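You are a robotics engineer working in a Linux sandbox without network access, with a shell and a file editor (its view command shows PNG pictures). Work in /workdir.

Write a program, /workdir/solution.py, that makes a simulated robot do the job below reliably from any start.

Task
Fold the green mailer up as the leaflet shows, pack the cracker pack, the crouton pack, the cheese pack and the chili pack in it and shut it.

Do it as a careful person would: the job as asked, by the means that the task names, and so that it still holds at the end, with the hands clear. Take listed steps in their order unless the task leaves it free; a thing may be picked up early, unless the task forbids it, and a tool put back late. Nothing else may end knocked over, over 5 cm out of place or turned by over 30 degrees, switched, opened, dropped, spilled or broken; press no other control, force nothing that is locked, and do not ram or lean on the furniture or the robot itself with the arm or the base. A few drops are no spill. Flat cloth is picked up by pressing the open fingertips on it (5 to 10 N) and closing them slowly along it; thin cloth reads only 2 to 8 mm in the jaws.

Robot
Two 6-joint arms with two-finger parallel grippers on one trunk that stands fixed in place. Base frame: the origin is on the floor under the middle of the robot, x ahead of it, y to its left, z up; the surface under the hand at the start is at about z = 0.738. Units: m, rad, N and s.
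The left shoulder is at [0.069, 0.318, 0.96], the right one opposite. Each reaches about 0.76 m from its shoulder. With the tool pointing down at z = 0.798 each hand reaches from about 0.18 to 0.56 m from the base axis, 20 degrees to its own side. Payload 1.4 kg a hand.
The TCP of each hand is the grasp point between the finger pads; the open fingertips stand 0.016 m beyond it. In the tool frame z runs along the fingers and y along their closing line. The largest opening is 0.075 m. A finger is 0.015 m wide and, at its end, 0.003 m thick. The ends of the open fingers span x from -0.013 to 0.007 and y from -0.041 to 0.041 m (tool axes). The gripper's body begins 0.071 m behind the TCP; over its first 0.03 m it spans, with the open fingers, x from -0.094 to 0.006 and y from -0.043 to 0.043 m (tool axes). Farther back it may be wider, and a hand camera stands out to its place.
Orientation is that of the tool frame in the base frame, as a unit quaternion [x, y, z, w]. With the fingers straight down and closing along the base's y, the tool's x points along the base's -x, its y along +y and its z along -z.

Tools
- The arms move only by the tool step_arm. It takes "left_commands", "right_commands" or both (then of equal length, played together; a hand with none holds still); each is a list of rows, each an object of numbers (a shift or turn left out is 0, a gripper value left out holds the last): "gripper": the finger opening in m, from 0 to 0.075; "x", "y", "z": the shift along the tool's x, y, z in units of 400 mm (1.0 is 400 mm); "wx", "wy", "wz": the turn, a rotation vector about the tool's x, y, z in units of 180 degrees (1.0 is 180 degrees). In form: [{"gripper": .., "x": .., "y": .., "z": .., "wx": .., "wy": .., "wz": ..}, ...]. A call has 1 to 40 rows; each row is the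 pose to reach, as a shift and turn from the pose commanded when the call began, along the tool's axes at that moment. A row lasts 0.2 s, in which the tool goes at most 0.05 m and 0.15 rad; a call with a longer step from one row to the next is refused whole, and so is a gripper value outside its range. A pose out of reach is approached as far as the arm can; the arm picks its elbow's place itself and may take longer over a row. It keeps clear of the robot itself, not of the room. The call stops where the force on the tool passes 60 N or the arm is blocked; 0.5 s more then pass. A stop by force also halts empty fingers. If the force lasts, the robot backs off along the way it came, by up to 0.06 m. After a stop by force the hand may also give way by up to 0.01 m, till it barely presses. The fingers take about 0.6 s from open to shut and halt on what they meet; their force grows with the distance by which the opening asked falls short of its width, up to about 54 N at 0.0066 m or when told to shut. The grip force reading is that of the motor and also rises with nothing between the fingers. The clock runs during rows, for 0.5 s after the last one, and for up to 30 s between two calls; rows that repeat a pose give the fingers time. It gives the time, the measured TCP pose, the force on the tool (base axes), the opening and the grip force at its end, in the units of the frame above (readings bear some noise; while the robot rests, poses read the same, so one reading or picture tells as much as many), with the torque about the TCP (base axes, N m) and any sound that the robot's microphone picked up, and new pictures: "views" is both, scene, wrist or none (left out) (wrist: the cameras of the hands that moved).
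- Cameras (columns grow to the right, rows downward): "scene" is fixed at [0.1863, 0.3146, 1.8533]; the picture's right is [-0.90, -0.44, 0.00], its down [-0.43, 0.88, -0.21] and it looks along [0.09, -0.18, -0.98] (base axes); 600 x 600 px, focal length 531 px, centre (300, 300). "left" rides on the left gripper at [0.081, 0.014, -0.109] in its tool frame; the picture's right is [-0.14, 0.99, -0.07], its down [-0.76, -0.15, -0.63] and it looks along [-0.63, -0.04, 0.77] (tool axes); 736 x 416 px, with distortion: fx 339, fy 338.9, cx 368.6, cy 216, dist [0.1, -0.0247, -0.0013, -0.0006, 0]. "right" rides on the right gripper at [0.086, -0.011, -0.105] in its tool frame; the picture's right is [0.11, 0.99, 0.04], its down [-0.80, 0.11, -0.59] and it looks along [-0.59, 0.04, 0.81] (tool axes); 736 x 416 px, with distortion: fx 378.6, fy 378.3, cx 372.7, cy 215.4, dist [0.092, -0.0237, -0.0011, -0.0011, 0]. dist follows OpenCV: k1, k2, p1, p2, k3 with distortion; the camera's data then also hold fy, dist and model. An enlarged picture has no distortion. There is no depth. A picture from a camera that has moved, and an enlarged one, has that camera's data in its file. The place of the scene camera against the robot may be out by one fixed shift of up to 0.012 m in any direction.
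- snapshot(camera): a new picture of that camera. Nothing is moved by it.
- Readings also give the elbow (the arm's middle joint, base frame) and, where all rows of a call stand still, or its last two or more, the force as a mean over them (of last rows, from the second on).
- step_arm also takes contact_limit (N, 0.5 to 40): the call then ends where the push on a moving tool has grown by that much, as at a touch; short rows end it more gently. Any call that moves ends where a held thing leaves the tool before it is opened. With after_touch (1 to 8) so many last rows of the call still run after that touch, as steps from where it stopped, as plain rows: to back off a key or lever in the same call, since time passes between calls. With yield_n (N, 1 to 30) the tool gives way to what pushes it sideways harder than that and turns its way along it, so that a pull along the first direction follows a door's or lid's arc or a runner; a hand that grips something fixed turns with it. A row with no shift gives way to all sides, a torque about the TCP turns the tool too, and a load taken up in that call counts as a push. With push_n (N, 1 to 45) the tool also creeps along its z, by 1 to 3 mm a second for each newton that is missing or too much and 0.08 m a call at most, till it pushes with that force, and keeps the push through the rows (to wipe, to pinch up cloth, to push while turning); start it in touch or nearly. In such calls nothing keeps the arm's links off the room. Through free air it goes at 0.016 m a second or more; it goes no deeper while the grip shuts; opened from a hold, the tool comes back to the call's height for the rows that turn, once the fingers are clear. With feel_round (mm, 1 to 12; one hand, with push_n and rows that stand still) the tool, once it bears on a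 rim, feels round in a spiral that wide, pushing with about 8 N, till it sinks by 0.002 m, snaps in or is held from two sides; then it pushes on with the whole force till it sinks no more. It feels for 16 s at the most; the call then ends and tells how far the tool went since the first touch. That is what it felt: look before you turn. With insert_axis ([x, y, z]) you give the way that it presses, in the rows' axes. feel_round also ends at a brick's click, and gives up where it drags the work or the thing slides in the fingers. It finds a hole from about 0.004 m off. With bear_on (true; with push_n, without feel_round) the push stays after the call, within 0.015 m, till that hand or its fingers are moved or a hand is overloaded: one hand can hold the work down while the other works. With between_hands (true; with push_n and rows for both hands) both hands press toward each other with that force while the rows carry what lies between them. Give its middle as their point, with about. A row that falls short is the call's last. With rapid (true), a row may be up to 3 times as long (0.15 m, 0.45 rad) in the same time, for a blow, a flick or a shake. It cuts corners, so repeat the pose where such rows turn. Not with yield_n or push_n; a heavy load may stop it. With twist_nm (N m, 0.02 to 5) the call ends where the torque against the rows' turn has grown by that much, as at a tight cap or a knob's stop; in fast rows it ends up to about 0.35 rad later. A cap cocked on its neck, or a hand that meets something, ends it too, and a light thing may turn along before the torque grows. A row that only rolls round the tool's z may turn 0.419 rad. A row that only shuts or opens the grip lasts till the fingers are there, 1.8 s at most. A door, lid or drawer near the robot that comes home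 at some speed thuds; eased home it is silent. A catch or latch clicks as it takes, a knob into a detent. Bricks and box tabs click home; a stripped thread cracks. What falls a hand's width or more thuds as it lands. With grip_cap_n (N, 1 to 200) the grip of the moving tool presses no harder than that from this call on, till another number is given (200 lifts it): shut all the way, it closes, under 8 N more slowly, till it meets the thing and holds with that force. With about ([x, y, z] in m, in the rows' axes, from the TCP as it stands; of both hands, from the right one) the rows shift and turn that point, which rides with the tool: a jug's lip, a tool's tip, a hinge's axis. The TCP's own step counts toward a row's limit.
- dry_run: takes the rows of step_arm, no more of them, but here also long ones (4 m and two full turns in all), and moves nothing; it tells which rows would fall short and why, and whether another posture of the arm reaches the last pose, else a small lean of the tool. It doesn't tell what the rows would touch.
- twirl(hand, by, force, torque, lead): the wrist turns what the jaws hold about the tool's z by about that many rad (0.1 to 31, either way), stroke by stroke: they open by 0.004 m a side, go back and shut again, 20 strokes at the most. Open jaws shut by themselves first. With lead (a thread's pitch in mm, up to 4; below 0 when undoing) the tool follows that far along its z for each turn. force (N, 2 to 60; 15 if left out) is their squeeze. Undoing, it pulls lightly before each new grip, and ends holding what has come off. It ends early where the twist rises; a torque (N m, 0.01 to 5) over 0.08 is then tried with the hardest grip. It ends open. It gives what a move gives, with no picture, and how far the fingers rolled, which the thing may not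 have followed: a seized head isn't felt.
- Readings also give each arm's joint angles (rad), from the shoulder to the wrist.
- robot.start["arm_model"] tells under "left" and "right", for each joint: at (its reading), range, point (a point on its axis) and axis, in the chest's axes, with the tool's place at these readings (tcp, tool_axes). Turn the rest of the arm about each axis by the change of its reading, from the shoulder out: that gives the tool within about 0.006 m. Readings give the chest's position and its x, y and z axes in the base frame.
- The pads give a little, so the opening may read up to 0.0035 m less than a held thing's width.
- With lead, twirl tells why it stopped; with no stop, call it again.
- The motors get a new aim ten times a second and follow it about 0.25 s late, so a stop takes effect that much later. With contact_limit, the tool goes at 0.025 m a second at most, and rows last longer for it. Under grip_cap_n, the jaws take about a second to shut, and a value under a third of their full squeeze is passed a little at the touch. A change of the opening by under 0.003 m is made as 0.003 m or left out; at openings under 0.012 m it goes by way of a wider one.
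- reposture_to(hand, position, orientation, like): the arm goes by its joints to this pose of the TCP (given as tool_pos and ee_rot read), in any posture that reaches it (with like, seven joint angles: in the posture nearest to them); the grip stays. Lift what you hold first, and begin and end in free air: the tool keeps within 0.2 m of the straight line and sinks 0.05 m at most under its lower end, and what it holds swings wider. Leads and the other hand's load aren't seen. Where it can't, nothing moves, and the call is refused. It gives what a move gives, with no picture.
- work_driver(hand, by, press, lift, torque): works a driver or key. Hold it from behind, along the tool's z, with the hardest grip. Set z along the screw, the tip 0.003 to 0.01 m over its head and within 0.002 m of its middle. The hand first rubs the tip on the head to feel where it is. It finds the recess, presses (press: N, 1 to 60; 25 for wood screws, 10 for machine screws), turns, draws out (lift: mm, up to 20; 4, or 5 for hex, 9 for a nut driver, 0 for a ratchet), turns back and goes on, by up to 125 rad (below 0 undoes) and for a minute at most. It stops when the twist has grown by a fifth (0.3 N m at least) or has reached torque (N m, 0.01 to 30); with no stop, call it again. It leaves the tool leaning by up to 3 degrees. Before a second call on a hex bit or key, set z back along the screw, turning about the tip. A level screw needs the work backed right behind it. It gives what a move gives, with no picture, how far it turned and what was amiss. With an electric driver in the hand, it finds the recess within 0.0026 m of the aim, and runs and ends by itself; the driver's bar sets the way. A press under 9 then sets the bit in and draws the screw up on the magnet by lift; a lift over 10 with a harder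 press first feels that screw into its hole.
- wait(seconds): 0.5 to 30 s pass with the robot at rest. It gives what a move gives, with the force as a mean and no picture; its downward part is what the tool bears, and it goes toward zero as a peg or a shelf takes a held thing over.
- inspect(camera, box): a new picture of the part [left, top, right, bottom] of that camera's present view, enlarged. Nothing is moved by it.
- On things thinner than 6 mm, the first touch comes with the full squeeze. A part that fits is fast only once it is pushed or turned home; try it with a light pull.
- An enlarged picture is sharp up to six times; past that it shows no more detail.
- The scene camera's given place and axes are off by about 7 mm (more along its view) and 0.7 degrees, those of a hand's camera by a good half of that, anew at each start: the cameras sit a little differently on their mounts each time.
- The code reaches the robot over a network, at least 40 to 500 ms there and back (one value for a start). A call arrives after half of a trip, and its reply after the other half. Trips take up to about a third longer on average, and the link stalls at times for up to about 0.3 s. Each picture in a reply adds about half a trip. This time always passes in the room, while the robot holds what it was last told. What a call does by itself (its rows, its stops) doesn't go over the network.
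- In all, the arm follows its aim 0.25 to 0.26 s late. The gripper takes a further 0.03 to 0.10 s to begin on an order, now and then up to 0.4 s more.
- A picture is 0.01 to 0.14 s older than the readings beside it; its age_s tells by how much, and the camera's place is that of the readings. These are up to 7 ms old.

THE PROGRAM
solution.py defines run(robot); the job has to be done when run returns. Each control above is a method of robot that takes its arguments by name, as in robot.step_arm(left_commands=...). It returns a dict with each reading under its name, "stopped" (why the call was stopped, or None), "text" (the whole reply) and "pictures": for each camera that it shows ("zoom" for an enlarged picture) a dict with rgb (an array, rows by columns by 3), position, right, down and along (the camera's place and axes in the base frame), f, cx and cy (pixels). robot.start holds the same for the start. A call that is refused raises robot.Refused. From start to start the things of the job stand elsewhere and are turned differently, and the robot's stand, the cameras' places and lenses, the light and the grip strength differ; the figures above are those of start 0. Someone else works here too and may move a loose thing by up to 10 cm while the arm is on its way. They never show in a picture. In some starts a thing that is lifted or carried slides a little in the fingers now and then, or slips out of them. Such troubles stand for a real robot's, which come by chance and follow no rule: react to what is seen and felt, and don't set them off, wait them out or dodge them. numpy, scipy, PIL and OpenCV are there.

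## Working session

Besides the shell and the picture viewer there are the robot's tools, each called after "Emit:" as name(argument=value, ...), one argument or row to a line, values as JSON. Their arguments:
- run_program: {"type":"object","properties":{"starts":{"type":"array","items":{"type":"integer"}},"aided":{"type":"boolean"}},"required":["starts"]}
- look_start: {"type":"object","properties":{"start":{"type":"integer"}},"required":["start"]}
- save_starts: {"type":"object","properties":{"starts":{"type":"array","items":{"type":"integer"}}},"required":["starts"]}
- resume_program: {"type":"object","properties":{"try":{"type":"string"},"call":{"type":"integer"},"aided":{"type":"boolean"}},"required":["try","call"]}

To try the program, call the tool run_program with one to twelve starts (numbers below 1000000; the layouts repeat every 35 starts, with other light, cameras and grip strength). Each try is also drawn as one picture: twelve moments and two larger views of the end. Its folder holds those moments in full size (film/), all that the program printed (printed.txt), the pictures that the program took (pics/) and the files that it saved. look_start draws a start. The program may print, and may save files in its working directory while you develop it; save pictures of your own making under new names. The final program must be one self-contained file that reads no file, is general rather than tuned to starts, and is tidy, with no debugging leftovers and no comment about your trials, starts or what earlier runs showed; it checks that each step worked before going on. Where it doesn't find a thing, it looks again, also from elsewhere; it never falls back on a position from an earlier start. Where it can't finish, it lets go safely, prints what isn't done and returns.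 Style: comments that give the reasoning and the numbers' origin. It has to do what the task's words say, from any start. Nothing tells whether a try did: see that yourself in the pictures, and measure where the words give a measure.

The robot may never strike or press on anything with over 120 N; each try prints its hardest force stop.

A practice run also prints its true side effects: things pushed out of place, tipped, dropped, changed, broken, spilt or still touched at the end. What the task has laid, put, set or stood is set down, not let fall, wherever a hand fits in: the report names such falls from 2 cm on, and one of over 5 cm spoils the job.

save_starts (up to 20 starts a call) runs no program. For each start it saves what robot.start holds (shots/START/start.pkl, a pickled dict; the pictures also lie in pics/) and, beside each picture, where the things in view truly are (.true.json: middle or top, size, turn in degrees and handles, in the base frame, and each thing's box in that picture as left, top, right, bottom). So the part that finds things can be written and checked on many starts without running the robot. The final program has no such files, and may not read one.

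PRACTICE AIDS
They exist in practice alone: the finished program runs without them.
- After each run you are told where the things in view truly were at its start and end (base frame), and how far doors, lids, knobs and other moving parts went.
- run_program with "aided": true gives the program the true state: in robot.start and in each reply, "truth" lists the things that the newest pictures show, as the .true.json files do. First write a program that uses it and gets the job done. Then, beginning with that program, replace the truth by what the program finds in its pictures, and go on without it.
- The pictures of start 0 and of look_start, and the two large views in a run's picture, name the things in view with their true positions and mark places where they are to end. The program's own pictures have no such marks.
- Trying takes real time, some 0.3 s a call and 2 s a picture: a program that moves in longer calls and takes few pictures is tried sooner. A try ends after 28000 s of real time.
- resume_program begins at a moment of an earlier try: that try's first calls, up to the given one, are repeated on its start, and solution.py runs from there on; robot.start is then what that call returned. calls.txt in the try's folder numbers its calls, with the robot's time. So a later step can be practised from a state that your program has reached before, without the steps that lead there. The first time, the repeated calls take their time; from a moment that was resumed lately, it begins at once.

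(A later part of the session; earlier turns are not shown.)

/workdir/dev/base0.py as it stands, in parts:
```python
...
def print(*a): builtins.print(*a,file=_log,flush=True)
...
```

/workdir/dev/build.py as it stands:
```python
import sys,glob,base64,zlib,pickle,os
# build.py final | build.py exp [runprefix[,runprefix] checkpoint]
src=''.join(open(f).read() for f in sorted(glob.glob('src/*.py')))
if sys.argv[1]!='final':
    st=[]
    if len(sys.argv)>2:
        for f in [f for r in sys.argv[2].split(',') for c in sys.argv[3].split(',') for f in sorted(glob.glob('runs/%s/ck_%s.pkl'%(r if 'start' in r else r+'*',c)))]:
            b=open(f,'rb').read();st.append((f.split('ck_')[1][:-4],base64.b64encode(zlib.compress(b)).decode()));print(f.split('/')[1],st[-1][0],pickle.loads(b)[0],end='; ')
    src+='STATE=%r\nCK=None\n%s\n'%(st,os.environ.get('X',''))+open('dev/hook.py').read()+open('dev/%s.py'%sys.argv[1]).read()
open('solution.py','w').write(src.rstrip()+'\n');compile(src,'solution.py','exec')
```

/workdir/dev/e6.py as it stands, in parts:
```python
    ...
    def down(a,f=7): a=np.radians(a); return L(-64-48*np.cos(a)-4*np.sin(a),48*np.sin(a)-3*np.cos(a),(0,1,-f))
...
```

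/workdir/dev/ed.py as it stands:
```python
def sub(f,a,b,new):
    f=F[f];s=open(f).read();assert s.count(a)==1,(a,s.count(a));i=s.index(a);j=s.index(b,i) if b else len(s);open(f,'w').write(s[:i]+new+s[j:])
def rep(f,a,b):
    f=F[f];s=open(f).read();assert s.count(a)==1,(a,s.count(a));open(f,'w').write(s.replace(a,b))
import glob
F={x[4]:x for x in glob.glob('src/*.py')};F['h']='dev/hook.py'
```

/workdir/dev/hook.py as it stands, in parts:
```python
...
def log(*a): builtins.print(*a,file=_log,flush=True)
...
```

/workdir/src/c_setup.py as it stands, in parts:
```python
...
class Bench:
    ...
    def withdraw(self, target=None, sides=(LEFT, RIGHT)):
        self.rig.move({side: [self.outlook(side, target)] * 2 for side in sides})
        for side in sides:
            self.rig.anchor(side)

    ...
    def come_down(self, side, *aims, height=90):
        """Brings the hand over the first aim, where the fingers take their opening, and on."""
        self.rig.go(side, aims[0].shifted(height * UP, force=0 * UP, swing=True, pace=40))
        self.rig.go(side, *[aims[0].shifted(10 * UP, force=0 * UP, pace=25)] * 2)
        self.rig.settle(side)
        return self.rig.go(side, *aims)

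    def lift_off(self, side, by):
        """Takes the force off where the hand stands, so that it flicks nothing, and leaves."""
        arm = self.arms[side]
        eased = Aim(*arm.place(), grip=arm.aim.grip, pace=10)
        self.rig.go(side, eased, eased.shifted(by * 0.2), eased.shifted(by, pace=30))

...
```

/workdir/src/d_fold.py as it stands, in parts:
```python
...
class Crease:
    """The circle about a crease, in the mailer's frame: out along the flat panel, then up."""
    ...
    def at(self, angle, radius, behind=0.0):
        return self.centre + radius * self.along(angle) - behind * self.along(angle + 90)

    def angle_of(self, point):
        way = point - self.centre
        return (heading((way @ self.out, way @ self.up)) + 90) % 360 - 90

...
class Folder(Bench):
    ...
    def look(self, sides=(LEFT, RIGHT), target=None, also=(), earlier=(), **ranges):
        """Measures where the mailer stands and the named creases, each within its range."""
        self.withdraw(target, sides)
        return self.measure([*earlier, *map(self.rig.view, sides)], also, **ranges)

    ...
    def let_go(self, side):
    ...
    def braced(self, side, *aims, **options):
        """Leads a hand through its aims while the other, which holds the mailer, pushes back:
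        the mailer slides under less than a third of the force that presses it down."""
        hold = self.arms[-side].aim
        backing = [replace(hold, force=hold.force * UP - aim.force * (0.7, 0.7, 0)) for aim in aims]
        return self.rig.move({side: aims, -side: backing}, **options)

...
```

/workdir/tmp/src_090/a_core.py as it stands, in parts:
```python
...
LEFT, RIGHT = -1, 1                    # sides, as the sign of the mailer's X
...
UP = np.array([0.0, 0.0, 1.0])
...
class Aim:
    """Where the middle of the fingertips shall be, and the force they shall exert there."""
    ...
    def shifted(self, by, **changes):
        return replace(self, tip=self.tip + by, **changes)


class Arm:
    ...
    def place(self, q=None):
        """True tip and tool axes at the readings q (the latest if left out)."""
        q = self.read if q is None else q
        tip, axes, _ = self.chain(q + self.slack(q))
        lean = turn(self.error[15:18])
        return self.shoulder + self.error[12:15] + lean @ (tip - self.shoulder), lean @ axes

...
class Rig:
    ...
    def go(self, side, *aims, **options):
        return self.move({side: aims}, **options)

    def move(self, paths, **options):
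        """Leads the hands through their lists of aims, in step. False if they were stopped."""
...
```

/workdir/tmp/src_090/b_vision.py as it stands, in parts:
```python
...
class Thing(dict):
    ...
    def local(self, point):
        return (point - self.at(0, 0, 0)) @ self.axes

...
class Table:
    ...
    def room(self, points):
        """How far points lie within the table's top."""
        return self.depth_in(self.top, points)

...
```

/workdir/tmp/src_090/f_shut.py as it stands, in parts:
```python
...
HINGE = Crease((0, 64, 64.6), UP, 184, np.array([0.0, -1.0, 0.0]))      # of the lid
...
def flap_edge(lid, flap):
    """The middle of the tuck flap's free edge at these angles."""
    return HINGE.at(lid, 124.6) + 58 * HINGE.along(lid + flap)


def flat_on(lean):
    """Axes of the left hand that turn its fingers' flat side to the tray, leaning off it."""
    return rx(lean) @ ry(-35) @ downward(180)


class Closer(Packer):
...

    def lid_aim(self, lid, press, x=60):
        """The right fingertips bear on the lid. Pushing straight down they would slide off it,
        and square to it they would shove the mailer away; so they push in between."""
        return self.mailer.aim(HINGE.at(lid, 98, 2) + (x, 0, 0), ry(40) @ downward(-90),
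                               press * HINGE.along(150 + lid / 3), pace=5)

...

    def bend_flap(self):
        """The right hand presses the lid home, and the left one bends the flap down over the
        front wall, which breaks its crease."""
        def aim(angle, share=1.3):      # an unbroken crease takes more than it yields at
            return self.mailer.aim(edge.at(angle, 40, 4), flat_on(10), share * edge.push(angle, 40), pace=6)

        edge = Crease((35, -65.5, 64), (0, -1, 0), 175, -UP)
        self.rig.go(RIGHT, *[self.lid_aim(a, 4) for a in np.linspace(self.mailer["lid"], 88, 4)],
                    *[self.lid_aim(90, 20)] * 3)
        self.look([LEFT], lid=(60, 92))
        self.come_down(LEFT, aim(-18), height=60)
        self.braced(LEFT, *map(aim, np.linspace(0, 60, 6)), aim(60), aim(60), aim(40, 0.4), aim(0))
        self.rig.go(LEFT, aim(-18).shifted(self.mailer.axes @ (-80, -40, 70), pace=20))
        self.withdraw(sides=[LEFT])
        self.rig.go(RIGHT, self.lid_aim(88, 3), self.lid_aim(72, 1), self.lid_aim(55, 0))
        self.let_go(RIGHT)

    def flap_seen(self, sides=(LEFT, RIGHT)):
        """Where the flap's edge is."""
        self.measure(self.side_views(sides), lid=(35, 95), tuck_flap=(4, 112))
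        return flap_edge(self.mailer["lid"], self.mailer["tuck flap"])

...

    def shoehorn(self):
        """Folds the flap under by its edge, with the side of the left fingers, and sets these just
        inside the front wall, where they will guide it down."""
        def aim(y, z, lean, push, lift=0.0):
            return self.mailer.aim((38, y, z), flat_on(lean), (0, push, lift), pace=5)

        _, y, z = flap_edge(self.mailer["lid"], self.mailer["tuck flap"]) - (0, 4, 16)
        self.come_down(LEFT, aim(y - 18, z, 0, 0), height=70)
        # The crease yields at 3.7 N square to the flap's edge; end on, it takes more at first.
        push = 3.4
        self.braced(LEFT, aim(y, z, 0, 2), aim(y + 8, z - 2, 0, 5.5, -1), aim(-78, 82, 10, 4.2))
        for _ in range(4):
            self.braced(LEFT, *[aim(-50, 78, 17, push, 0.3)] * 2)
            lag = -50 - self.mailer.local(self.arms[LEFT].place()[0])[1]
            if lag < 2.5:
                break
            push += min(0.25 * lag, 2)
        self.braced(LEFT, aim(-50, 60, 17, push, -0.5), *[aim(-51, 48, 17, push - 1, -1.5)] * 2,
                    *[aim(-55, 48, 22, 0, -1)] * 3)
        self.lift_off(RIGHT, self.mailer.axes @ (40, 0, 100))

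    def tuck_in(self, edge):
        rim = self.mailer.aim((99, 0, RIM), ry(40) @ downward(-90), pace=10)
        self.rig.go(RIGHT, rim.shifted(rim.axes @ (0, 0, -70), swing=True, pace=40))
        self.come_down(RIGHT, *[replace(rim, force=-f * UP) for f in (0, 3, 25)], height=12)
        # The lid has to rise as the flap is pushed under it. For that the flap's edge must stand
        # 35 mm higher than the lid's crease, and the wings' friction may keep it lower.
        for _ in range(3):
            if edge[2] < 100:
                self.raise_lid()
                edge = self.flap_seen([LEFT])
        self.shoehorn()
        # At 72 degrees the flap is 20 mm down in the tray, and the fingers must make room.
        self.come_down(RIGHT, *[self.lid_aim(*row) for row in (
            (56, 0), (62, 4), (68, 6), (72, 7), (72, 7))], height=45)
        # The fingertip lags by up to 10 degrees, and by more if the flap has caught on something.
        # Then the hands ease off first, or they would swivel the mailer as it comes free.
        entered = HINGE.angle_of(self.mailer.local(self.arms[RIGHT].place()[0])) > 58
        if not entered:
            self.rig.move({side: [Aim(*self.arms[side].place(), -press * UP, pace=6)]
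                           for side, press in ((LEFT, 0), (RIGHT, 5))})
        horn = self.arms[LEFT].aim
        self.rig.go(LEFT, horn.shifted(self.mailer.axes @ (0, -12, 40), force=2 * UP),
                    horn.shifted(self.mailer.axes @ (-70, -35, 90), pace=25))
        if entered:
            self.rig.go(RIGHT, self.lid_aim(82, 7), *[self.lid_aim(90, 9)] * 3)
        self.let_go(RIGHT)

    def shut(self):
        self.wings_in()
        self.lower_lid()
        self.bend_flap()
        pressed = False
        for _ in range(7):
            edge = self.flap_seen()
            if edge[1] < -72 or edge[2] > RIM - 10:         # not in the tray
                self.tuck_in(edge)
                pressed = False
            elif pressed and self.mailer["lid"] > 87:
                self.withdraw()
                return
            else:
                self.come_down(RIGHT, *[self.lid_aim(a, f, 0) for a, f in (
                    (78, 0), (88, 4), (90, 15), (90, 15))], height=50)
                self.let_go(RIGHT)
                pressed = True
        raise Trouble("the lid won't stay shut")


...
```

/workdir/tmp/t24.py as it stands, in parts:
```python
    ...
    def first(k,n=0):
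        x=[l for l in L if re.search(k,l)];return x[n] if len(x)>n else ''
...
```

```bash
cd /workdir && python3 - <<'E'
exec(open('dev/ed.py').read())
rep('f','def lid_aim(self, lid, press, x=60):','def lid_aim(self, lid, press, x=60, radius=98):')
rep('f','HINGE.at(lid, 98, 2) + (x, 0, 0)','HINGE.at(lid, radius, 2) + (x, 0, 0)')
sub('f','    def bend_flap(self)','    def flap_seen(self','''    def bend_flap(self):
        """The left hand bends the flap down over the front wall, which breaks its crease. That
        levers the lid's front up, so the right hand holds the lid down near its hinge."""
        def aim(angle, share=1.3):      # an unbroken crease takes more than it yields at
            return self.mailer.aim(edge.at(angle, 38, 4), flat_on(10), share * edge.push(angle, 38), pace=6)

        edge, hold = Crease((35, -65.5, 64), (0, -1, 0), 175, -UP), partial(self.lid_aim, radius=40)
        self.rig.go(RIGHT, *[self.lid_aim(a, 4) for a in np.linspace(self.mailer["lid"], 88, 4)],
                    *[self.lid_aim(*row) for row in ((90, 9), (90, 9), (88, 3), (72, 1), (55, 0))],
                    *[hold(*row) for row in ((35, 0), (35, 0), (65, 2), (80, 8), (90, 20), (90, 20))])
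        self.look([LEFT], lid=(60, 92))
        self.come_down(LEFT, aim(-18), height=60)
        self.braced(LEFT, *map(aim, np.linspace(0, 60, 6)), aim(60), aim(60))
        self.braced(LEFT, aim(40, 0.4), aim(0))
        self.rig.go(LEFT, aim(-18).shifted(self.mailer.axes @ (-80, -40, 70), pace=20))
        self.withdraw(sides=[LEFT])
        self.rig.go(RIGHT, hold(85, 5), hold(65, 1), hold(35, 0))
        self.let_go(RIGHT)

''')
sub('f','    def shoehorn(self)','    def tuck_in(self','''    def shoehorn(self):
        """Folds the flap under by its edge, with the side of the left fingers, and sets these just
        inside the front wall, where they will guide it down."""
        def aim(y, z, lean, push, lift=0.0, x=45):
            return self.mailer.aim((x, y, z), flat_on(lean), (0, push, lift), pace=5)

        _, y, z = flap_edge(self.mailer["lid"], self.mailer["tuck flap"]) - (0, 4, 16)
        self.come_down(LEFT, aim(y - 18, z, 0, 0, x=68), height=70)
        # The crease yields at 3.7 N square to the flap's edge, or at half of that if it has been
        # folded under before. End on, it takes more at first.
        push = np.interp(self.mailer["tuck flap"], (33, 48), (3.4, 1.8))
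        self.braced(LEFT, aim(y, z, 0, 0.6 * push, x=68), aim(y + 8, z - 2, 0, 1.5 * push, -1, x=68),
                    aim(-78, 82, 10, 1.2 * push, x=62))
        for _ in range(4):
            self.braced(LEFT, *[aim(-50, 78, 17, push, 0.3)] * 2)
            lag = -50 - self.mailer.local(self.arms[LEFT].place()[0])[1]
            if lag < 2.5:
                break
            push += min(0.25 * lag, 2)
        self.braced(LEFT, aim(-50, 60, 17, push, -0.5), *[aim(-51, 48, 17, push - 1, -1.5)] * 2,
                    *[aim(-55, 48, 22, 0, -1)] * 3)
        self.lift_off(RIGHT, self.mailer.axes @ (40, 0, 100))

''')
rep('f','''        self.come_down(RIGHT, *[self.lid_aim(*row) for row in (
            (56, 0), (62, 4), (68, 6), (72, 7), (72, 7))], height=45)''','''        self.come_down(RIGHT, *[self.lid_aim(*row, 67) for row in (
            (56, 0), (62, 4), (68, 6), (72, 7), (72, 7))], height=45)''')
rep('f','''        self.rig.go(LEFT, horn.shifted(self.mailer.axes @ (0, -12, 40), force=2 * UP),
                    horn.shifted(self.mailer.axes @ (-70, -35, 90), pace=25))
        if entered:
            self.rig.go(RIGHT, self.lid_aim(82, 7), *[self.lid_aim(90, 9)] * 3)''','''        self.rig.go(LEFT, horn.shifted(self.mailer.axes @ (0, -12, 40), force=2 * UP),
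                    horn.shifted(self.mailer.axes @ (0, -60, 55), force=0 * UP, pace=12),
                    horn.shifted(self.mailer.axes @ (-70, -60, 100), force=0 * UP, pace=25))
        if entered:
            self.rig.go(RIGHT, self.lid_aim(82, 7, 67), *[self.lid_aim(90, 9, 67)] * 3)''')
E
cat > tmp/t26.py <<'E'
import glob,re,sys
for f in sorted(sum((glob.glob('runs/%s_*/log.txt'%r) for r in sys.argv[1].split(',')),[])):
    print('==',f[5:-8])
    for l in open(f):
        if re.search(sys.argv[2],l) or 'TROUBLE' in l or 'Error' in l or ('>' in l and len(sys.argv)>3): print(re.sub(r' (bw|fw|[lr](be|fe|iw|ow|wt|lw))=[-0-9?/]*| w0| F\[[^\]]*\]' if len(sys.argv)<4 else r' (bw|fw|[lr](be|fe|iw|ow|wt|lw))=[-0-9?/]*| w0','',l.strip())[:140])
E
python3 dev/build.py full 090_start71,090_start87,090_start88,090_start74,090_start75,090_start72 packed
```

```text
090_start71 packed 695; 090_start87 packed 843; 090_start88 packed 695; 090_start74 packed 677; 090_start75 packed 721; 090_start72 packed 714; 
```

Emit:
resume_program(
  try="090_start87",
  call=843,
  aided=true,
)

```text
start 87: the program ran to its end; ended at 1901 s after 108 calls; force stops 0; side effects: none; picture: runs/097_start87/film.png
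truly, at the start (base frame, m): green mailer middle [0.529, 0.104, 0.742], turned 45.0 degrees; cracker pack middle [0.594, -0.132, 0.749], turned -91.0 degrees; green mailer inside top [0.526, 0.107, 0.744], turned 45.0 degrees; crouton pack middle [0.719, 0.445, 0.749], turned 31.0 degrees; cheese pack middle [0.433, -0.239, 0.749], turned -99.0 degrees; chili pack middle [0.591, 0.413, 0.749], turned 70.0 degrees; green mailer left lid wing middle [0.312, 0.156, 0.742], turned to 0.0 degrees (shut 90.0, open 0.0); green mailer lid middle [0.394, 0.238, 0.742], turned to -0.0 degrees (shut 90.0, open 0.0); green mailer tuck flap middle [0.33, 0.301, 0.742], turned to -0.0 degrees (shut 90.0, open 0.0); green mailer left back ear middle [0.371, 0.079, 0.742], turned to 0.0 degrees (shut 90.0, open 0.0); green mailer back wall middle [0.461, 0.171, 0.742], turned to -0.0 degrees (shut 90.0, open 0.0); green mailer left inner wall middle [0.385, -0.041, 0.742], turned to 0.0 degrees (shut 90.0, open 0.0); green mailer left wall top middle [0.409, -0.016, 0.742], turned to 0.0 degrees (shut 90.0, open 0.0); green mailer right lid wing middle [0.475, 0.32, 0.742], turned to 0.0 degrees (shut 90.0, open 0.0); green mailer left outer wall middle [0.434, 0.008, 0.742], turned to 0.0 degrees (shut 90.0, open 0.0); green mailer right back ear middle [0.552, 0.262, 0.742], turned to 0.0 degrees (shut 90.0, open 0.0)
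truly, at the end (base frame, m): green mailer middle [0.447, -0.009, 0.742], turned -105.0 degrees; green mailer right wall top middle [0.422, -0.106, 0.805], turned to 93.5 degrees (shut 90.0, open 0.0); green mailer right outer wall middle [0.421, -0.109, 0.774], turned to 89.6 degrees (shut 90.0, open 0.0); green mailer right lid wing middle [0.424, -0.098, 0.779], turned to 89.0 degrees (shut 90.0, open 0.0); green mailer right inner wall middle [0.423, -0.102, 0.774], turned to 85.8 degrees (shut 90.0, open 0.0); green mailer left wall top middle [0.473, 0.088, 0.805], turned to 90.2 degrees (shut 90.0, open 0.0); green mailer front wall middle [0.385, 0.008, 0.773], turned to 89.4 degrees (shut 90.0, open 0.0); green mailer lid middle [0.448, -0.009, 0.803], turned to 91.3 degrees (shut 90.0, open 0.0); green mailer tuck flap middle [0.388, 0.007, 0.772], turned to 88.3 degrees (shut 90.0, open 0.0); green mailer left lid wing middle [0.471, 0.081, 0.779], turned to 89.0 degrees (shut 90.0, open 0.0); green mailer left outer wall middle [0.473, 0.092, 0.774], turned to 89.6 degrees (shut 90.0, open 0.0); green mailer left inner wall middle [0.472, 0.085, 0.774], turned to 89.1 degrees (shut 90.0, open 0.0); green mailer back wall middle [0.509, -0.025, 0.774], turned to 90.8 degrees (shut 90.0, open 0.0)
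truly, parts that move: green mailer left lid wing turns from 90 (shut) to 0 (open) degrees: 0 at the start, -0.5 to 95 on the way, 89 at the end; green mailer lid turns from 90 (shut) to 0 (open) degrees: -0 at the start, -2.1 to 91.3 on the way, 91.3 at the end; green mailer tuck flap turns from 90 (shut) to 0 (open) degrees: -0 at the start, -9.4 to 113.4 on the way, 88.3 at the end; green mailer left back ear turns from 90 (shut) to 0 (open) degrees: 0 at the start, -1.3 to 161.4 on the way, 89.6 at the end; green mailer back wall turns from 90 (shut) to 0 (open) degrees: -0 at the start, -0.3 to 91.3 on the way, 90.8 at the end; green mailer left inner wall turns from 90 (shut) to 0 (open) degrees: 0 at the start, 0 to 108.2 on the way, 89.1 at the end; green mailer left wall top turns from 90 (shut) to 0 (open) degrees: 0 at the start, 0 to 99 on the way, 90.2 at the end; green mailer right lid wing turns from 90 (shut) to 0 (open) degrees: 0 at the start, 0 to 94.4 on the way, 89 at the end
```

```bash
cd /workdir; python3 tmp/t26.py 097 'bend_flap|shoehorn|tuck_in|raise|CK shut|LOOK' F | tail -32
```

```text
== 097_start87
LOOK 0.4s #855 t=1657 est(421.9 1.1 -89.7) d(0.1 4.9 -0.3 0.7) tilt0 l=?/4
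LOOK 0.5s #878 t=1710 est(465.7 -3.3 -88.6) d(0.3 10.3 -0.3 -0.4) tilt0 l=49/51 tf=-9/0
LOOK 0.2s #887 t=1734 est(470.9 3.1 -88.6) d(0.1 3.9 -0.3 0.6) tilt0 l=68/71 tf=-6/0
#895 bend_flap:7 r tip[65 24 60] off[5 0 -6] F[-0.5 0.3 -20.2] d(-2 -5 -0) l=88
LOOK 0.3s #897 t=1769 est(464.0 -4.6 -91.3) d(2.0 9.6 -0.3 2.3) tilt0 l=88/92
#901 bend_flap:11 l tip[34 -102 77] off[-1 -2 -3] F[-1.5 -1.1 2.7] d(-10 2 2) l=88
#902 bend_flap:12 l tip[38 -89 38] off[3 -1 5] F[-0.6 6.5 -4.3] d(-10 2 2) l=86 tf=53
#903 bend_flap:13 l tip[32 -107 58] off[-3 -3 -10] F[-2.2 -1.4 4.4] d(-10 2 2) l=88 tf=24
#904 bend_flap:14 l tip[-44 -141 143] off[1 0 -7] F[-2.9 -2. 5.4] d(-10 2 2) l=88 tf=24
#906 bend_flap:16 r tip[60 41 98] off[0 -2 -1] F[0.4 -0.2 0.1] d(-5 -7 0) l=67 tf=24
LOOK 1.9s #911 t=1804 est(455.0 -6.5 -92.3) d(2.0 7.5 -0.3 1.3) tilt0 l=?/71 tf=?/22
#912 tuck_in:2 r tip[143 -1 120] off[-1 -1 1] F[0.4 0.2 0.7] d(-8 2 1) l=67 tf=24
#917 tuck_in:3 r tip[100 -2 59] off[1 -2 -7] F[0. 1.1 -24.9] d(-8 2 1) l=67 tf=24
#923 shoehorn:7 l tip[69 -133 91] off[1 1 5] F[0.5 0.2 -1.4] d(-8 2 1) l=67 tf=24
#924 shoehorn:11 l tip[67 -84 84] off[5 -6 2] F[-0.8 5.1 -0.5] d(-8 2 1) l=61 tf=65
#925 shoehorn:14 l tip[61 -45 93] off[16 5 15] F[-1.6 3.6 -1.3] d(-8 3 0) l=45 tf=102
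#926 shoehorn:19 l tip[51 -51 55] off[6 4 7] F[-1.1 -0.4 -1.3] d(-8 3 0) l=54 tf=108
#933 tuck_in:12 r tip[70 -15 99] off[3 13 2] F[-1.5 -1.7 -8.6] d(-8 3 0) l=68 tf=113
#934 tuck_in:21 l tip[-23 -113 148] off[2 2 0] F[-1.2 -1.3 1.6] d(1 1 -10) l=83 tf=96
#935 tuck_in:25 r tip[79 -46 61] off[12 -12 -6] F[-4.1 1.9 -10.9] d(3 -5 -12) l=91 tf=88
LOOK 2.1s #940 t=1868 est(445.0 -17.8 -105.7) d(2.0 7.8 -0.3 0.7) tilt0 l=?/95 tf=?/88
LOOK 1.9s #949 t=1894 est(445.4 -15.0 -104.8) d(1.6 6.0 -0.3 -0.2) tilt0 l=?/95 tf=?/88
CK shut #951 t=1901 est(445.4 -15.0 -104.8) d(1.6 6.0 -0.3 -0.2) tilt0 l=91/95 tf=?/88
```

```bash
cd /workdir && python3 - <<'E'
exec(open('dev/ed.py').read())
sub('f','        # At 72 degrees the flap is 20 mm down','    def shut(self)','''        # At 72 degrees the flap is 20 mm down in the tray, and the fingers must make room.
        self.come_down(RIGHT, *[self.lid_aim(*row, 67) for row in (
            (54, 0), (62, 4), (68, 6), (72, 7), (72, 7))], height=45)
        # The fingertip lags by up to 10 degrees, and by more if the flap has caught on something.
        # It stays where it has met the lid, or it would swivel the mailer as that comes free.
        touch = self.mailer.local(self.arms[RIGHT].place()[0])
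        press = partial(self.lid_aim, x=touch[0], radius=np.hypot(*(touch - HINGE.centre)[1:]))
        entered = HINGE.angle_of(touch) > 58
        self.rig.move({LEFT: [Aim(*self.arms[LEFT].place(), pace=6)],
                       RIGHT: [press(72, 6) if entered else press(HINGE.angle_of(touch), 5)]})
        horn = self.arms[LEFT].aim
        self.rig.go(LEFT, horn.shifted(self.mailer.axes @ (0, -14, 40), force=2 * UP),
                    horn.shifted(self.mailer.axes @ (0, -60, 55), pace=12),
                    horn.shifted(self.mailer.axes @ (-70, -60, 100), pace=25))
        if entered:
            self.rig.go(RIGHT, press(82, 7), *[press(90, 9)] * 3)
        self.let_go(RIGHT)

''')
E
python3 dev/build.py full && rm -rf tmp/src_098 && cp -r src tmp/src_098 && cat dev/dry3.py | head -40; cat dev/sum.sh
```

```text
"""dry3.py x 'code': dry-run code on the sources, the mailer at x"""
import glob,sys,os
src=''.join(open(f).read() for f in sorted(glob.glob('src/*.py')));lib=open('dev/drylib.py').read().replace('cc[0]<205','cc[0]<225')
exec(src);exec(lib)
Rig=DryRig
SEQ={}
def look(self,sides=(LEFT,RIGHT),target=None,also=(),earlier=(),**r):
    for n in r:
        n=n.replace('_',' ')
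        if SEQ.get(n): self.mailer[n]=SEQ[n].pop(0)
    self.withdraw(target,sides);return []
Folder.look=look;Folder.measure=lambda *a,**k:[];DryRig.view=lambda *a:None;Packer.held_off=lambda *a:0;Packer.covers_floor=Folder.pinch=Bench.sight_pack=Bench.holds=lambda *a:True
def new(x=380,y=0,yaw=-90,**k):
    global job
    job=Job(Fake());job.fakew=0;job.table=Table.__new__(Table);job.table.ahead=np.array([1.,0,0]);job.table.edge=x-85;job.mailer.update(x=x,y=y,yaw=yaw);job.mailer.update({n.replace('_',' '):v for n,v in k.items()});job.rig.quiet=True;job.withdraw();job.rig.quiet=False;return job
TRAY={n:90 for n in PANELS if n not in('floor','lid','tuck flap') and 'wing' not in n}
exec(sys.argv[1] if len(sys.argv)>1 else sys.stdin.read())
#!/bin/bash
# sum.sh run : one short block per start
for d in $(ls -d runs/$1_start* | sort -V); do echo "== ${d#runs/}: $(grep -oE '^CK [a-zA-Z]+ #[0-9]+' $d/log.txt | sed 's/CK //; s/ #/:/' | tr '\n' ' ') | $(grep -E '^(TROUBLE|real|[A-Za-z]*Error)' $d/log.txt | tr '\n' ' ' | cut -c1-170)"; grep -E '^   > ' $d/log.txt | grep -v 'heard: click' | sed -E 's/ hand ?: row.? [0-9, -]+ \(row [0-9]+: the arm would//; s/stopped in row [0-9]+ //; s/^   >//; s/; short by.*//; s/\[.*\]//' | cut -c1-70 | head -${N:-6} | tr '\n' ';'; echo; done
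```

Emit:
run_program(
  starts=[70,71,86,88,78,79,81,85,89,105,107,108],
  aided=true,
)

```text
start 70: the program ran to its end; ended at 1596 s after 784 calls; force stops 0; side effects: none; picture: runs/098_start70/film.png
truly, at the start (base frame, m): green mailer middle [0.286, 0.143, 0.739], turned -90.0 degrees; cracker pack middle [0.243, 0.603, 0.747], turned -112.0 degrees; green mailer inside top [0.29, 0.143, 0.741], turned -90.0 degrees; crouton pack middle [0.355, -0.247, 0.747], turned -5.0 degrees; cheese pack middle [0.346, 0.575, 0.746], turned -138.0 degrees; chili pack middle [0.416, -0.067, 0.746], turned -116.0 degrees; green mailer right outer wall middle [0.287, 0.008, 0.739], turned to 0.0 degrees (shut 90.0, open 0.0); green mailer right wall top middle [0.287, -0.027, 0.739], turned to 0.0 degrees (shut 90.0, open 0.0); green mailer right front ear middle [0.193, 0.014, 0.739], turned to -0.0 degrees (shut 90.0, open 0.0); green mailer right inner wall middle [0.287, -0.061, 0.739], turned to 0.0 degrees (shut 90.0, open 0.0); green mailer right back ear middle [0.381, 0.015, 0.739], turned to 0.0 degrees (shut 90.0, open 0.0); green mailer front wall middle [0.191, 0.142, 0.739], turned to 0.0 degrees (shut 90.0, open 0.0); green mailer back wall middle [0.382, 0.143, 0.739], turned to -0.0 degrees (shut 90.0, open 0.0); green mailer left wall top middle [0.286, 0.313, 0.739], turned to 0.0 degrees (shut 90.0, open 0.0); green mailer left outer wall middle [0.286, 0.278, 0.739], turned to 0.0 degrees (shut 90.0, open 0.0); green mailer right lid wing middle [0.478, 0.028, 0.739], turned to 0.0 degrees (shut 90.0, open 0.0)
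truly, at the end (base frame, m): green mailer middle [0.453, 0.004, 0.739], turned -89.0 degrees; green mailer left wall top middle [0.451, 0.104, 0.802], turned to 90.7 degrees (shut 90.0, open 0.0); green mailer right wall top middle [0.455, -0.096, 0.802], turned to 90.8 degrees (shut 90.0, open 0.0); green mailer left lid wing middle [0.451, 0.096, 0.777], turned to 89.0 degrees (shut 90.0, open 0.0); green mailer left outer wall middle [0.451, 0.108, 0.771], turned to 89.6 degrees (shut 90.0, open 0.0); green mailer left inner wall middle [0.451, 0.1, 0.771], turned to 88.7 degrees (shut 90.0, open 0.0); green mailer right lid wing middle [0.454, -0.088, 0.777], turned to 89.0 degrees (shut 90.0, open 0.0); green mailer right outer wall middle [0.455, -0.099, 0.771], turned to 89.6 degrees (shut 90.0, open 0.0); green mailer right inner wall middle [0.455, -0.092, 0.771], turned to 88.5 degrees (shut 90.0, open 0.0); green mailer front wall middle [0.388, 0.003, 0.771], turned to 89.3 degrees (shut 90.0, open 0.0); green mailer tuck flap middle [0.391, 0.003, 0.77], turned to 88.6 degrees (shut 90.0, open 0.0); green mailer lid middle [0.453, 0.004, 0.8], turned to 91.0 degrees (shut 90.0, open 0.0); green mailer back wall middle [0.516, 0.005, 0.771], turned to 91.1 degrees (shut 90.0, open 0.0)
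truly, parts that move: green mailer right outer wall turns from 90 (shut) to 0 (open) degrees: 0 at the start, 0 to 90.4 on the way, 89.6 at the end; green mailer right wall top turns from 90 (shut) to 0 (open) degrees: 0 at the start, 0 to 98.9 on the way, 90.8 at the end; green mailer right front ear turns from 90 (shut) to 0 (open) degrees: -0 at the start, -1.3 to 162.6 on the way, 89.6 at the end; green mailer right inner wall turns from 90 (shut) to 0 (open) degrees: 0 at the start, 0 to 110.1 on the way, 88.5 at the end; green mailer right back ear turns from 90 (shut) to 0 (open) degrees: 0 at the start, 0 to 154.3 on the way, 89.6 at the end; green mailer front wall turns from 90 (shut) to 0 (open) degrees: 0 at the start, 0 to 134.9 on the way, 89.3 at the end; green mailer back wall turns from 90 (shut) to 0 (open) degrees: -0 at the start, -0.4 to 91.3 on the way, 91.1 at the end; green mailer left wall top turns from 90 (shut) to 0 (open) degrees: 0 at the start, 0 to 92.6 on the way, 90.7 at the end

start 71: the program ran to its end; ended at 1523 s after 836 calls; force stops 0; side effects: none; picture: runs/098_start71/film.png
truly, at the start (base frame, m): green mailer middle [0.351, 0.107, 0.749], turned -67.0 degrees; cracker pack middle [0.536, -0.257, 0.756], turned 66.0 degrees; green mailer inside top [0.355, 0.109, 0.751], turned -67.0 degrees; crouton pack middle [0.457, 0.395, 0.756], turned 153.0 degrees; cheese pack middle [0.299, 0.473, 0.756], turned -127.0 degrees; chili pack middle [0.622, 0.021, 0.756], turned 104.0 degrees; green mailer left back ear middle [0.389, 0.262, 0.749], turned to 0.0 degrees (shut 90.0, open 0.0); green mailer left wall top middle [0.286, 0.264, 0.749], turned to 0.0 degrees (shut 90.0, open 0.0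); green mailer left inner wall middle [0.273, 0.296, 0.749], turned to 0.0 degrees (shut 90.0, open 0.0); green mailer left outer wall middle [0.299, 0.232, 0.749], turned to 0.0 degrees (shut 90.0, open 0.0); green mailer left lid wing middle [0.483, 0.287, 0.749], turned to 0.0 degrees (shut 90.0, open 0.0); green mailer left front ear middle [0.215, 0.19, 0.749], turned to -0.0 degrees (shut 90.0, open 0.0); green mailer back wall middle [0.439, 0.144, 0.749], turned to -0.0 degrees (shut 90.0, open 0.0); green mailer lid middle [0.526, 0.18, 0.749], turned to 0.0 degrees (shut 90.0, open 0.0); green mailer front wall middle [0.263, 0.071, 0.749], turned to 0.0 degrees (shut 90.0, open 0.0); green mailer tuck flap middle [0.609, 0.214, 0.749], turned to -0.0 degrees (shut 90.0, open 0.0)
truly, at the end (base frame, m): green mailer middle [0.447, -0.022, 0.749], turned -105.0 degrees; green mailer right wall top middle [0.421, -0.119, 0.812], turned to 91.6 degrees (shut 90.0, open 0.0); green mailer right outer wall middle [0.42, -0.122, 0.781], turned to 89.6 degrees (shut 90.0, open 0.0); green mailer right lid wing middle [0.423, -0.111, 0.786], turned to 89.0 degrees (shut 90.0, open 0.0); green mailer right inner wall middle [0.422, -0.115, 0.781], turned to 87.8 degrees (shut 90.0, open 0.0); green mailer left wall top middle [0.473, 0.075, 0.812], turned to 90.6 degrees (shut 90.0, open 0.0); green mailer front wall middle [0.385, -0.005, 0.781], turned to 89.3 degrees (shut 90.0, open 0.0); green mailer tuck flap middle [0.388, -0.006, 0.78], turned to 88.5 degrees (shut 90.0, open 0.0); green mailer left lid wing middle [0.471, 0.067, 0.786], turned to 89.0 degrees (shut 90.0, open 0.0); green mailer left outer wall middle [0.474, 0.078, 0.781], turned to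 89.6 degrees (shut 90.0, open 0.0); green mailer left inner wall middle [0.472, 0.071, 0.781], turned to 88.8 degrees (shut 90.0, open 0.0); green mailer lid middle [0.447, -0.022, 0.81], turned to 91.1 degrees (shut 90.0, open 0.0); green mailer back wall middle [0.508, -0.038, 0.781], turned to 91.1 degrees (shut 90.0, open 0.0)
truly, parts that move: green mailer left back ear turns from 90 (shut) to 0 (open) degrees: 0 at the start, 0 to 161.3 on the way, 89.6 at the end; green mailer left wall top turns from 90 (shut) to 0 (open) degrees: 0 at the start, 0 to 98.7 on the way, 90.6 at the end; green mailer left inner wall turns from 90 (shut) to 0 (open) degrees: 0 at the start, 0 to 111 on the way, 88.8 at the end; green mailer left outer wall turns from 90 (shut) to 0 (open) degrees: 0 at the start, 0 to 90.4 on the way, 89.6 at the end; green mailer left lid wing turns from 90 (shut) to 0 (open) degrees: 0 at the start, -0.2 to 95.3 on the way, 89 at the end; green mailer left front ear turns from 90 (shut) to 0 (open) degrees: -0 at the start, -2 to 162.6 on the way, 89.6 at the end; green mailer back wall turns from 90 (shut) to 0 (open) degrees: -0 at the start, -0 to 91.2 on the way, 91.1 at the end; green mailer lid turns from 90 (shut) to 0 (open) degrees: 0 at the start, -2.5 to 91.1 on the way, 91.1 at the end

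start 86: the program ran to its end; ended at 1470 s after 813 calls; force stops 0; side effects: none; picture: runs/098_start86/film.png
truly, at the start (base frame, m): green mailer middle [0.312, 0.136, 0.74], turned -101.0 degrees; cracker pack middle [0.366, -0.297, 0.747], turned -48.0 degrees; green mailer inside top [0.316, 0.136, 0.741], turned -101.0 degrees; crouton pack middle [0.381, 0.626, 0.747], turned 43.0 degrees; cheese pack middle [0.371, -0.161, 0.747], turned -171.0 degrees; chili pack middle [0.429, 0.488, 0.746], turned 34.0 degrees; green mailer right outer wall middle [0.286, 0.004, 0.74], turned to 0.0 degrees (shut 90.0, open 0.0); green mailer right wall top middle [0.279, -0.03, 0.74], turned to 0.0 degrees (shut 90.0, open 0.0); green mailer right inner wall middle [0.272, -0.064, 0.74], turned to 0.0 degrees (shut 90.0, open 0.0); green mailer right front ear middle [0.195, 0.028, 0.74], turned to -0.0 degrees (shut 90.0, open 0.0); green mailer right back ear middle [0.379, -0.008, 0.74], turned to 0.0 degrees (shut 90.0, open 0.0); green mailer front wall middle [0.218, 0.155, 0.74], turned to 0.0 degrees (shut 90.0, open 0.0); green mailer left front ear middle [0.244, 0.281, 0.74], turned to -0.0 degrees (shut 90.0, open 0.0); green mailer back wall middle [0.406, 0.118, 0.74], turned to -0.0 degrees (shut 90.0, open 0.0); green mailer left outer wall middle [0.338, 0.269, 0.74], turned to 0.0 degrees (shut 90.0, open 0.0); green mailer left wall top middle [0.345, 0.303, 0.74], turned to 0.0 degrees (shut 90.0, open 0.0)
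truly, at the end (base frame, m): green mailer middle [0.447, -0.005, 0.74], turned -96.0 degrees; green mailer right wall top middle [0.436, -0.105, 0.803], turned to 90.5 degrees (shut 90.0, open 0.0); green mailer right lid wing middle [0.437, -0.097, 0.777], turned to 89.0 degrees (shut 90.0, open 0.0); green mailer right outer wall middle [0.435, -0.108, 0.771], turned to 89.6 degrees (shut 90.0, open 0.0); green mailer right inner wall middle [0.436, -0.101, 0.772], turned to 88.8 degrees (shut 90.0, open 0.0); green mailer left wall top middle [0.458, 0.094, 0.803], turned to 90.6 degrees (shut 90.0, open 0.0); green mailer front wall middle [0.383, 0.002, 0.771], turned to 89.3 degrees (shut 90.0, open 0.0); green mailer tuck flap middle [0.386, 0.001, 0.77], turned to 88.5 degrees (shut 90.0, open 0.0); green mailer lid middle [0.447, -0.005, 0.8], turned to 91.1 degrees (shut 90.0, open 0.0); green mailer left lid wing middle [0.457, 0.086, 0.777], turned to 89.0 degrees (shut 90.0, open 0.0); green mailer left outer wall middle [0.458, 0.098, 0.771], turned to 89.6 degrees (shut 90.0, open 0.0); green mailer left inner wall middle [0.457, 0.09, 0.772], turned to 88.7 degrees (shut 90.0, open 0.0); green mailer back wall middle [0.51, -0.012, 0.771], turned to 91.1 degrees (shut 90.0, open 0.0)
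truly, parts that move: green mailer right outer wall turns from 90 (shut) to 0 (open) degrees: 0 at the start, 0 to 90.4 on the way, 89.6 at the end; green mailer right wall top turns from 90 (shut) to 0 (open) degrees: 0 at the start, 0 to 99 on the way, 90.5 at the end; green mailer right inner wall turns from 90 (shut) to 0 (open) degrees: 0 at the start, 0 to 111 on the way, 88.8 at the end; green mailer right front ear turns from 90 (shut) to 0 (open) degrees: -0 at the start, -0.9 to 160.7 on the way, 89.6 at the end; green mailer right back ear turns from 90 (shut) to 0 (open) degrees: 0 at the start, 0 to 155.8 on the way, 89.6 at the end; green mailer front wall turns from 90 (shut) to 0 (open) degrees: 0 at the start, 0 to 134.6 on the way, 89.3 at the end; green mailer left front ear turns from 90 (shut) to 0 (open) degrees: -0 at the start, -0.9 to 162.6 on the way, 89.6 at the end; green mailer back wall turns from 90 (shut) to 0 (open) degrees: -0 at the start, -0.2 to 91.3 on the way, 91.1 at the end

start 88: the program ran to its end; ended at 1532 s after 826 calls; force stops 0; side effects: none; picture: runs/098_start88/film.png
truly, at the start (base frame, m): green mailer middle [0.3, 0.134, 0.746], turned -110.0 degrees; cracker pack middle [0.409, 0.478, 0.753], turned -153.0 degrees; green mailer inside top [0.304, 0.133, 0.747], turned -110.0 degrees; crouton pack middle [0.243, 0.411, 0.753], turned 7.0 degrees; cheese pack middle [0.297, -0.129, 0.752], turned -26.0 degrees; chili pack middle [0.425, -0.137, 0.753], turned 80.0 degrees; green mailer right outer wall middle [0.254, 0.007, 0.746], turned to 0.0 degrees (shut 90.0, open 0.0); green mailer left front ear middle [0.256, 0.287, 0.746], turned to -0.0 degrees (shut 90.0, open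 0.0); green mailer right wall top middle [0.242, -0.025, 0.746], turned to 0.0 degrees (shut 90.0, open 0.0); green mailer right back ear middle [0.345, -0.019, 0.746], turned to 0.0 degrees (shut 90.0, open 0.0); green mailer right inner wall middle [0.23, -0.058, 0.746], turned to 0.0 degrees (shut 90.0, open 0.0); green mailer left outer wall middle [0.346, 0.261, 0.746], turned to 0.0 degrees (shut 90.0, open 0.0); green mailer left wall top middle [0.358, 0.294, 0.746], turned to 0.0 degrees (shut 90.0, open 0.0); green mailer left inner wall middle [0.37, 0.326, 0.746], turned to 0.0 degrees (shut 90.0, open 0.0); green mailer back wall middle [0.39, 0.101, 0.746], turned to -0.0 degrees (shut 90.0, open 0.0); green mailer front wall middle [0.211, 0.167, 0.746], turned to 0.0 degrees (shut 90.0, open 0.0)
truly, at the end (base frame, m): green mailer middle [0.461, -0.013, 0.746], turned -100.0 degrees; green mailer right wall top middle [0.444, -0.112, 0.808], turned to 93.8 degrees (shut 90.0, open 0.0); green mailer right outer wall middle [0.443, -0.115, 0.777], turned to 89.6 degrees (shut 90.0, open 0.0); green mailer right lid wing middle [0.446, -0.104, 0.783], turned to 89.0 degrees (shut 90.0, open 0.0); green mailer right inner wall middle [0.445, -0.108, 0.777], turned to 85.5 degrees (shut 90.0, open 0.0); green mailer left wall top middle [0.479, 0.085, 0.809], turned to 91.0 degrees (shut 90.0, open 0.0); green mailer front wall middle [0.398, -0.002, 0.777], turned to 89.3 degrees (shut 90.0, open 0.0); green mailer left lid wing middle [0.478, 0.078, 0.783], turned to 89.0 degrees (shut 90.0, open 0.0); green mailer left outer wall middle [0.479, 0.089, 0.777], turned to 89.6 degrees (shut 90.0, open 0.0); green mailer tuck flap middle [0.401,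 -0.003, 0.776], turned to 88.2 degrees (shut 90.0, open 0.0); green mailer left inner wall middle [0.478, 0.082, 0.777], turned to 88.4 degrees (shut 90.0, open 0.0); green mailer lid middle [0.462, -0.014, 0.806], turned to 91.4 degrees (shut 90.0, open 0.0); green mailer back wall middle [0.524, -0.024, 0.777], turned to 90.7 degrees (shut 90.0, open 0.0)
truly, parts that move: green mailer right outer wall turns from 90 (shut) to 0 (open) degrees: 0 at the start, 0 to 90.4 on the way, 89.6 at the end; green mailer left front ear turns from 90 (shut) to 0 (open) degrees: -0 at the start, -0.1 to 159.7 on the way, 89.6 at the end; green mailer right wall top turns from 90 (shut) to 0 (open) degrees: 0 at the start, 0 to 98.9 on the way, 93.8 at the end; green mailer right back ear turns from 90 (shut) to 0 (open) degrees: 0 at the start, 0 to 157.2 on the way, 89.6 at the end; green mailer right inner wall turns from 90 (shut) to 0 (open) degrees: 0 at the start, 0 to 111.2 on the way, 85.5 at the end; green mailer left outer wall turns from 90 (shut) to 0 (open) degrees: 0 at the start, 0 to 90.4 on the way, 89.6 at the end; green mailer left wall top turns from 90 (shut) to 0 (open) degrees: 0 at the start, 0 to 98.9 on the way, 91 at the end; green mailer left inner wall turns from 90 (shut) to 0 (open) degrees: 0 at the start, 0 to 110.5 on the way, 88.4 at the end

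start 78: the program ran to its end; ended at 1603 s after 856 calls; force stops 0; side effects: none; picture: runs/098_start78/film.png
truly, at the start (base frame, m): green mailer middle [0.374, 0.178, 0.75], turned -50.0 degrees; cracker pack middle [0.361, -0.101, 0.757], turned 89.0 degrees; green mailer inside top [0.377, 0.18, 0.751], turned -50.0 degrees; crouton pack middle [0.461, 0.555, 0.757], turned -126.0 degrees; cheese pack middle [0.566, 0.522, 0.757], turned -176.0 degrees; chili pack middle [0.421, -0.282, 0.757], turned 89.0 degrees; green mailer front wall middle [0.301, 0.116, 0.75], turned to 0.0 degrees (shut 90.0, open 0.0); green mailer right front ear middle [0.384, 0.018, 0.75], turned to -0.0 degrees (shut 90.0, open 0.0); green mailer right outer wall middle [0.461, 0.074, 0.75], turned to 0.0 degrees (shut 90.0, open 0.0); green mailer left front ear middle [0.219, 0.216, 0.75], turned to -0.0 degrees (shut 90.0, open 0.0); green mailer right wall top middle [0.483, 0.047, 0.75], turned to 0.0 degrees (shut 90.0, open 0.0); wooden taster spoon middle [0.299, 0.873, 0.794], turned -90.0 degrees; green mailer right inner wall middle [0.505, 0.021, 0.75], turned to 0.0 degrees (shut 90.0, open 0.0); green mailer left outer wall middle [0.287, 0.281, 0.75], turned to 0.0 degrees (shut 90.0, open 0.0); wooden taster spoon middle [0.299, 0.92, 0.794], turned -90.0 degrees; dome lid middle [0.439, 0.801, 0.757], turned 32.0 degrees
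truly, at the end (base frame, m): green mailer middle [0.469, -0.014, 0.75], turned -99.0 degrees; green mailer right wall top middle [0.453, -0.113, 0.813], turned to 93.2 degrees (shut 90.0, open 0.0); green mailer right outer wall middle [0.452, -0.116, 0.782], turned to 89.6 degrees (shut 90.0, open 0.0); green mailer right lid wing middle [0.454, -0.105, 0.787], turned to 88.5 degrees (shut 90.0, open 0.0); green mailer right inner wall middle [0.453, -0.109, 0.781], turned to 86.7 degrees (shut 90.0, open 0.0); green mailer left wall top middle [0.486, 0.085, 0.813], turned to 90.8 degrees (shut 90.0, open 0.0); green mailer front wall middle [0.406, -0.003, 0.781], turned to 89.3 degrees (shut 90.0, open 0.0); green mailer tuck flap middle [0.409, -0.004, 0.78], turned to 88.3 degrees (shut 90.0, open 0.0); green mailer left lid wing middle [0.485, 0.077, 0.787], turned to 89.0 degrees (shut 90.0, open 0.0); green mailer left outer wall middle [0.486, 0.088, 0.782], turned to 89.6 degrees (shut 90.0, open 0.0); green mailer lid middle [0.47, -0.014, 0.81], turned to 91.3 degrees (shut 90.0, open 0.0); green mailer left inner wall middle [0.485, 0.081, 0.782], turned to 88.6 degrees (shut 90.0, open 0.0); green mailer back wall middle [0.532, -0.024, 0.781], turned to 90.8 degrees (shut 90.0, open 0.0)
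truly, parts that move: green mailer front wall turns from 90 (shut) to 0 (open) degrees: 0 at the start, 0 to 135.5 on the way, 89.3 at the end; green mailer right front ear turns from 90 (shut) to 0 (open) degrees: -0 at the start, -2.1 to 161.3 on the way, 89.6 at the end; green mailer right outer wall turns from 90 (shut) to 0 (open) degrees: 0 at the start, 0 to 90.4 on the way, 89.6 at the end; green mailer left front ear turns from 90 (shut) to 0 (open) degrees: -0 at the start, -2.1 to 160.8 on the way, 89.6 at the end; green mailer right wall top turns from 90 (shut) to 0 (open) degrees: 0 at the start, 0 to 98.7 on the way, 93.2 at the end; green mailer right inner wall turns from 90 (shut) to 0 (open) degrees: 0 at the start, 0 to 110.5 on the way, 86.7 at the end; green mailer left outer wall turns from 90 (shut) to 0 (open) degrees: 0 at the start, 0 to 90.4 on the way, 89.6 at the end; green mailer left inner wall turns from 90 (shut) to 0 (open) degrees: 0 at the start, 0 to 110.4 on the way, 88.6 at the end

start 79: the program ran to its end; ended at 1466 s after 854 calls; force stops 0; side effects: none; picture: runs/098_start79/film.png
truly, at the start (base frame, m): green mailer middle [0.392, 0.146, 0.733], turned -101.0 degrees; cracker pack middle [0.268, 0.344, 0.741], turned 18.0 degrees; green mailer inside top [0.396, 0.145, 0.735], turned -101.0 degrees; crouton pack middle [0.406, -0.169, 0.741], turned 173.0 degrees; cheese pack middle [0.579, 0.403, 0.74], turned -174.0 degrees; chili pack middle [0.298, -0.19, 0.74], turned 80.0 degrees; green mailer right front ear middle [0.275, 0.037, 0.733], turned to -0.0 degrees (shut 90.0, open 0.0); green mailer left front ear middle [0.324, 0.29, 0.733], turned to -0.0 degrees (shut 90.0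, open 0.0); green mailer right wall top middle [0.36, -0.021, 0.733], turned to 0.0 degrees (shut 90.0, open 0.0); green mailer right inner wall middle [0.354, -0.055, 0.733], turned to 0.0 degrees (shut 90.0, open 0.0); green mailer right outer wall middle [0.367, 0.013, 0.733], turned to 0.0 degrees (shut 90.0, open 0.0); green mailer front wall middle [0.299, 0.164, 0.733], turned to 0.0 degrees (shut 90.0, open 0.0); green mailer left outer wall middle [0.418, 0.278, 0.733], turned to 0.0 degrees (shut 90.0, open 0.0); green mailer left wall top middle [0.425, 0.312, 0.733], turned to 0.0 degrees (shut 90.0, open 0.0); green mailer left inner wall middle [0.431, 0.346, 0.733], turned to 0.0 degrees (shut 90.0, open 0.0); green mailer right back ear middle [0.46, 0.001, 0.733], turned to 0.0 degrees (shut 90.0, open 0.0)
truly, at the end (base frame, m): green mailer middle [0.468, -0.026, 0.733], turned -97.0 degrees; green mailer right wall top middle [0.455, -0.125, 0.796], turned to 91.0 degrees (shut 90.0, open 0.0); green mailer left wall top middle [0.48, 0.074, 0.797], turned to 82.8 degrees (shut 90.0, open 0.0); green mailer right lid wing middle [0.456, -0.117, 0.77], turned to 89.0 degrees (shut 90.0, open 0.0); green mailer right outer wall middle [0.454, -0.128, 0.765], turned to 89.6 degrees (shut 90.0, open 0.0); green mailer right inner wall middle [0.455, -0.121, 0.765], turned to 88.4 degrees (shut 90.0, open 0.0); green mailer left lid wing middle [0.479, 0.066, 0.77], turned to 89.0 degrees (shut 90.0, open 0.0); green mailer left outer wall middle [0.481, 0.077, 0.765], turned to 89.6 degrees (shut 90.0, open 0.0); green mailer left inner wall middle [0.48, 0.07, 0.766], turned to 96.5 degrees (shut 90.0, open 0.0); green mailer front wall middle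 [0.404, -0.017, 0.764], turned to 89.2 degrees (shut 90.0, open 0.0); green mailer tuck flap middle [0.407, -0.018, 0.763], turned to 88.6 degrees (shut 90.0, open 0.0); green mailer lid middle [0.468, -0.026, 0.794], turned to 91.0 degrees (shut 90.0, open 0.0); green mailer back wall middle [0.53, -0.034, 0.765], turned to 91.2 degrees (shut 90.0, open 0.0)
truly, parts that move: green mailer right front ear turns from 90 (shut) to 0 (open) degrees: -0 at the start, -2.1 to 160.2 on the way, 89.6 at the end; green mailer left front ear turns from 90 (shut) to 0 (open) degrees: -0 at the start, -2.1 to 161.2 on the way, 89.6 at the end; green mailer right wall top turns from 90 (shut) to 0 (open) degrees: 0 at the start, 0 to 98.7 on the way, 91 at the end; green mailer right inner wall turns from 90 (shut) to 0 (open) degrees: 0 at the start, 0 to 110.9 on the way, 88.4 at the end; green mailer right outer wall turns from 90 (shut) to 0 (open) degrees: 0 at the start, 0 to 90.4 on the way, 89.6 at the end; green mailer front wall turns from 90 (shut) to 0 (open) degrees: 0 at the start, 0 to 135.4 on the way, 89.2 at the end; green mailer left outer wall turns from 90 (shut) to 0 (open) degrees: 0 at the start, 0 to 90.5 on the way, 89.6 at the end; green mailer left wall top turns from 90 (shut) to 0 (open) degrees: 0 at the start, 0 to 83.5 on the way, 82.8 at the end

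start 81: the program ran to its end; ended at 1632 s after 828 calls; force stops 0; side effects: none; picture: runs/098_start81/film.png
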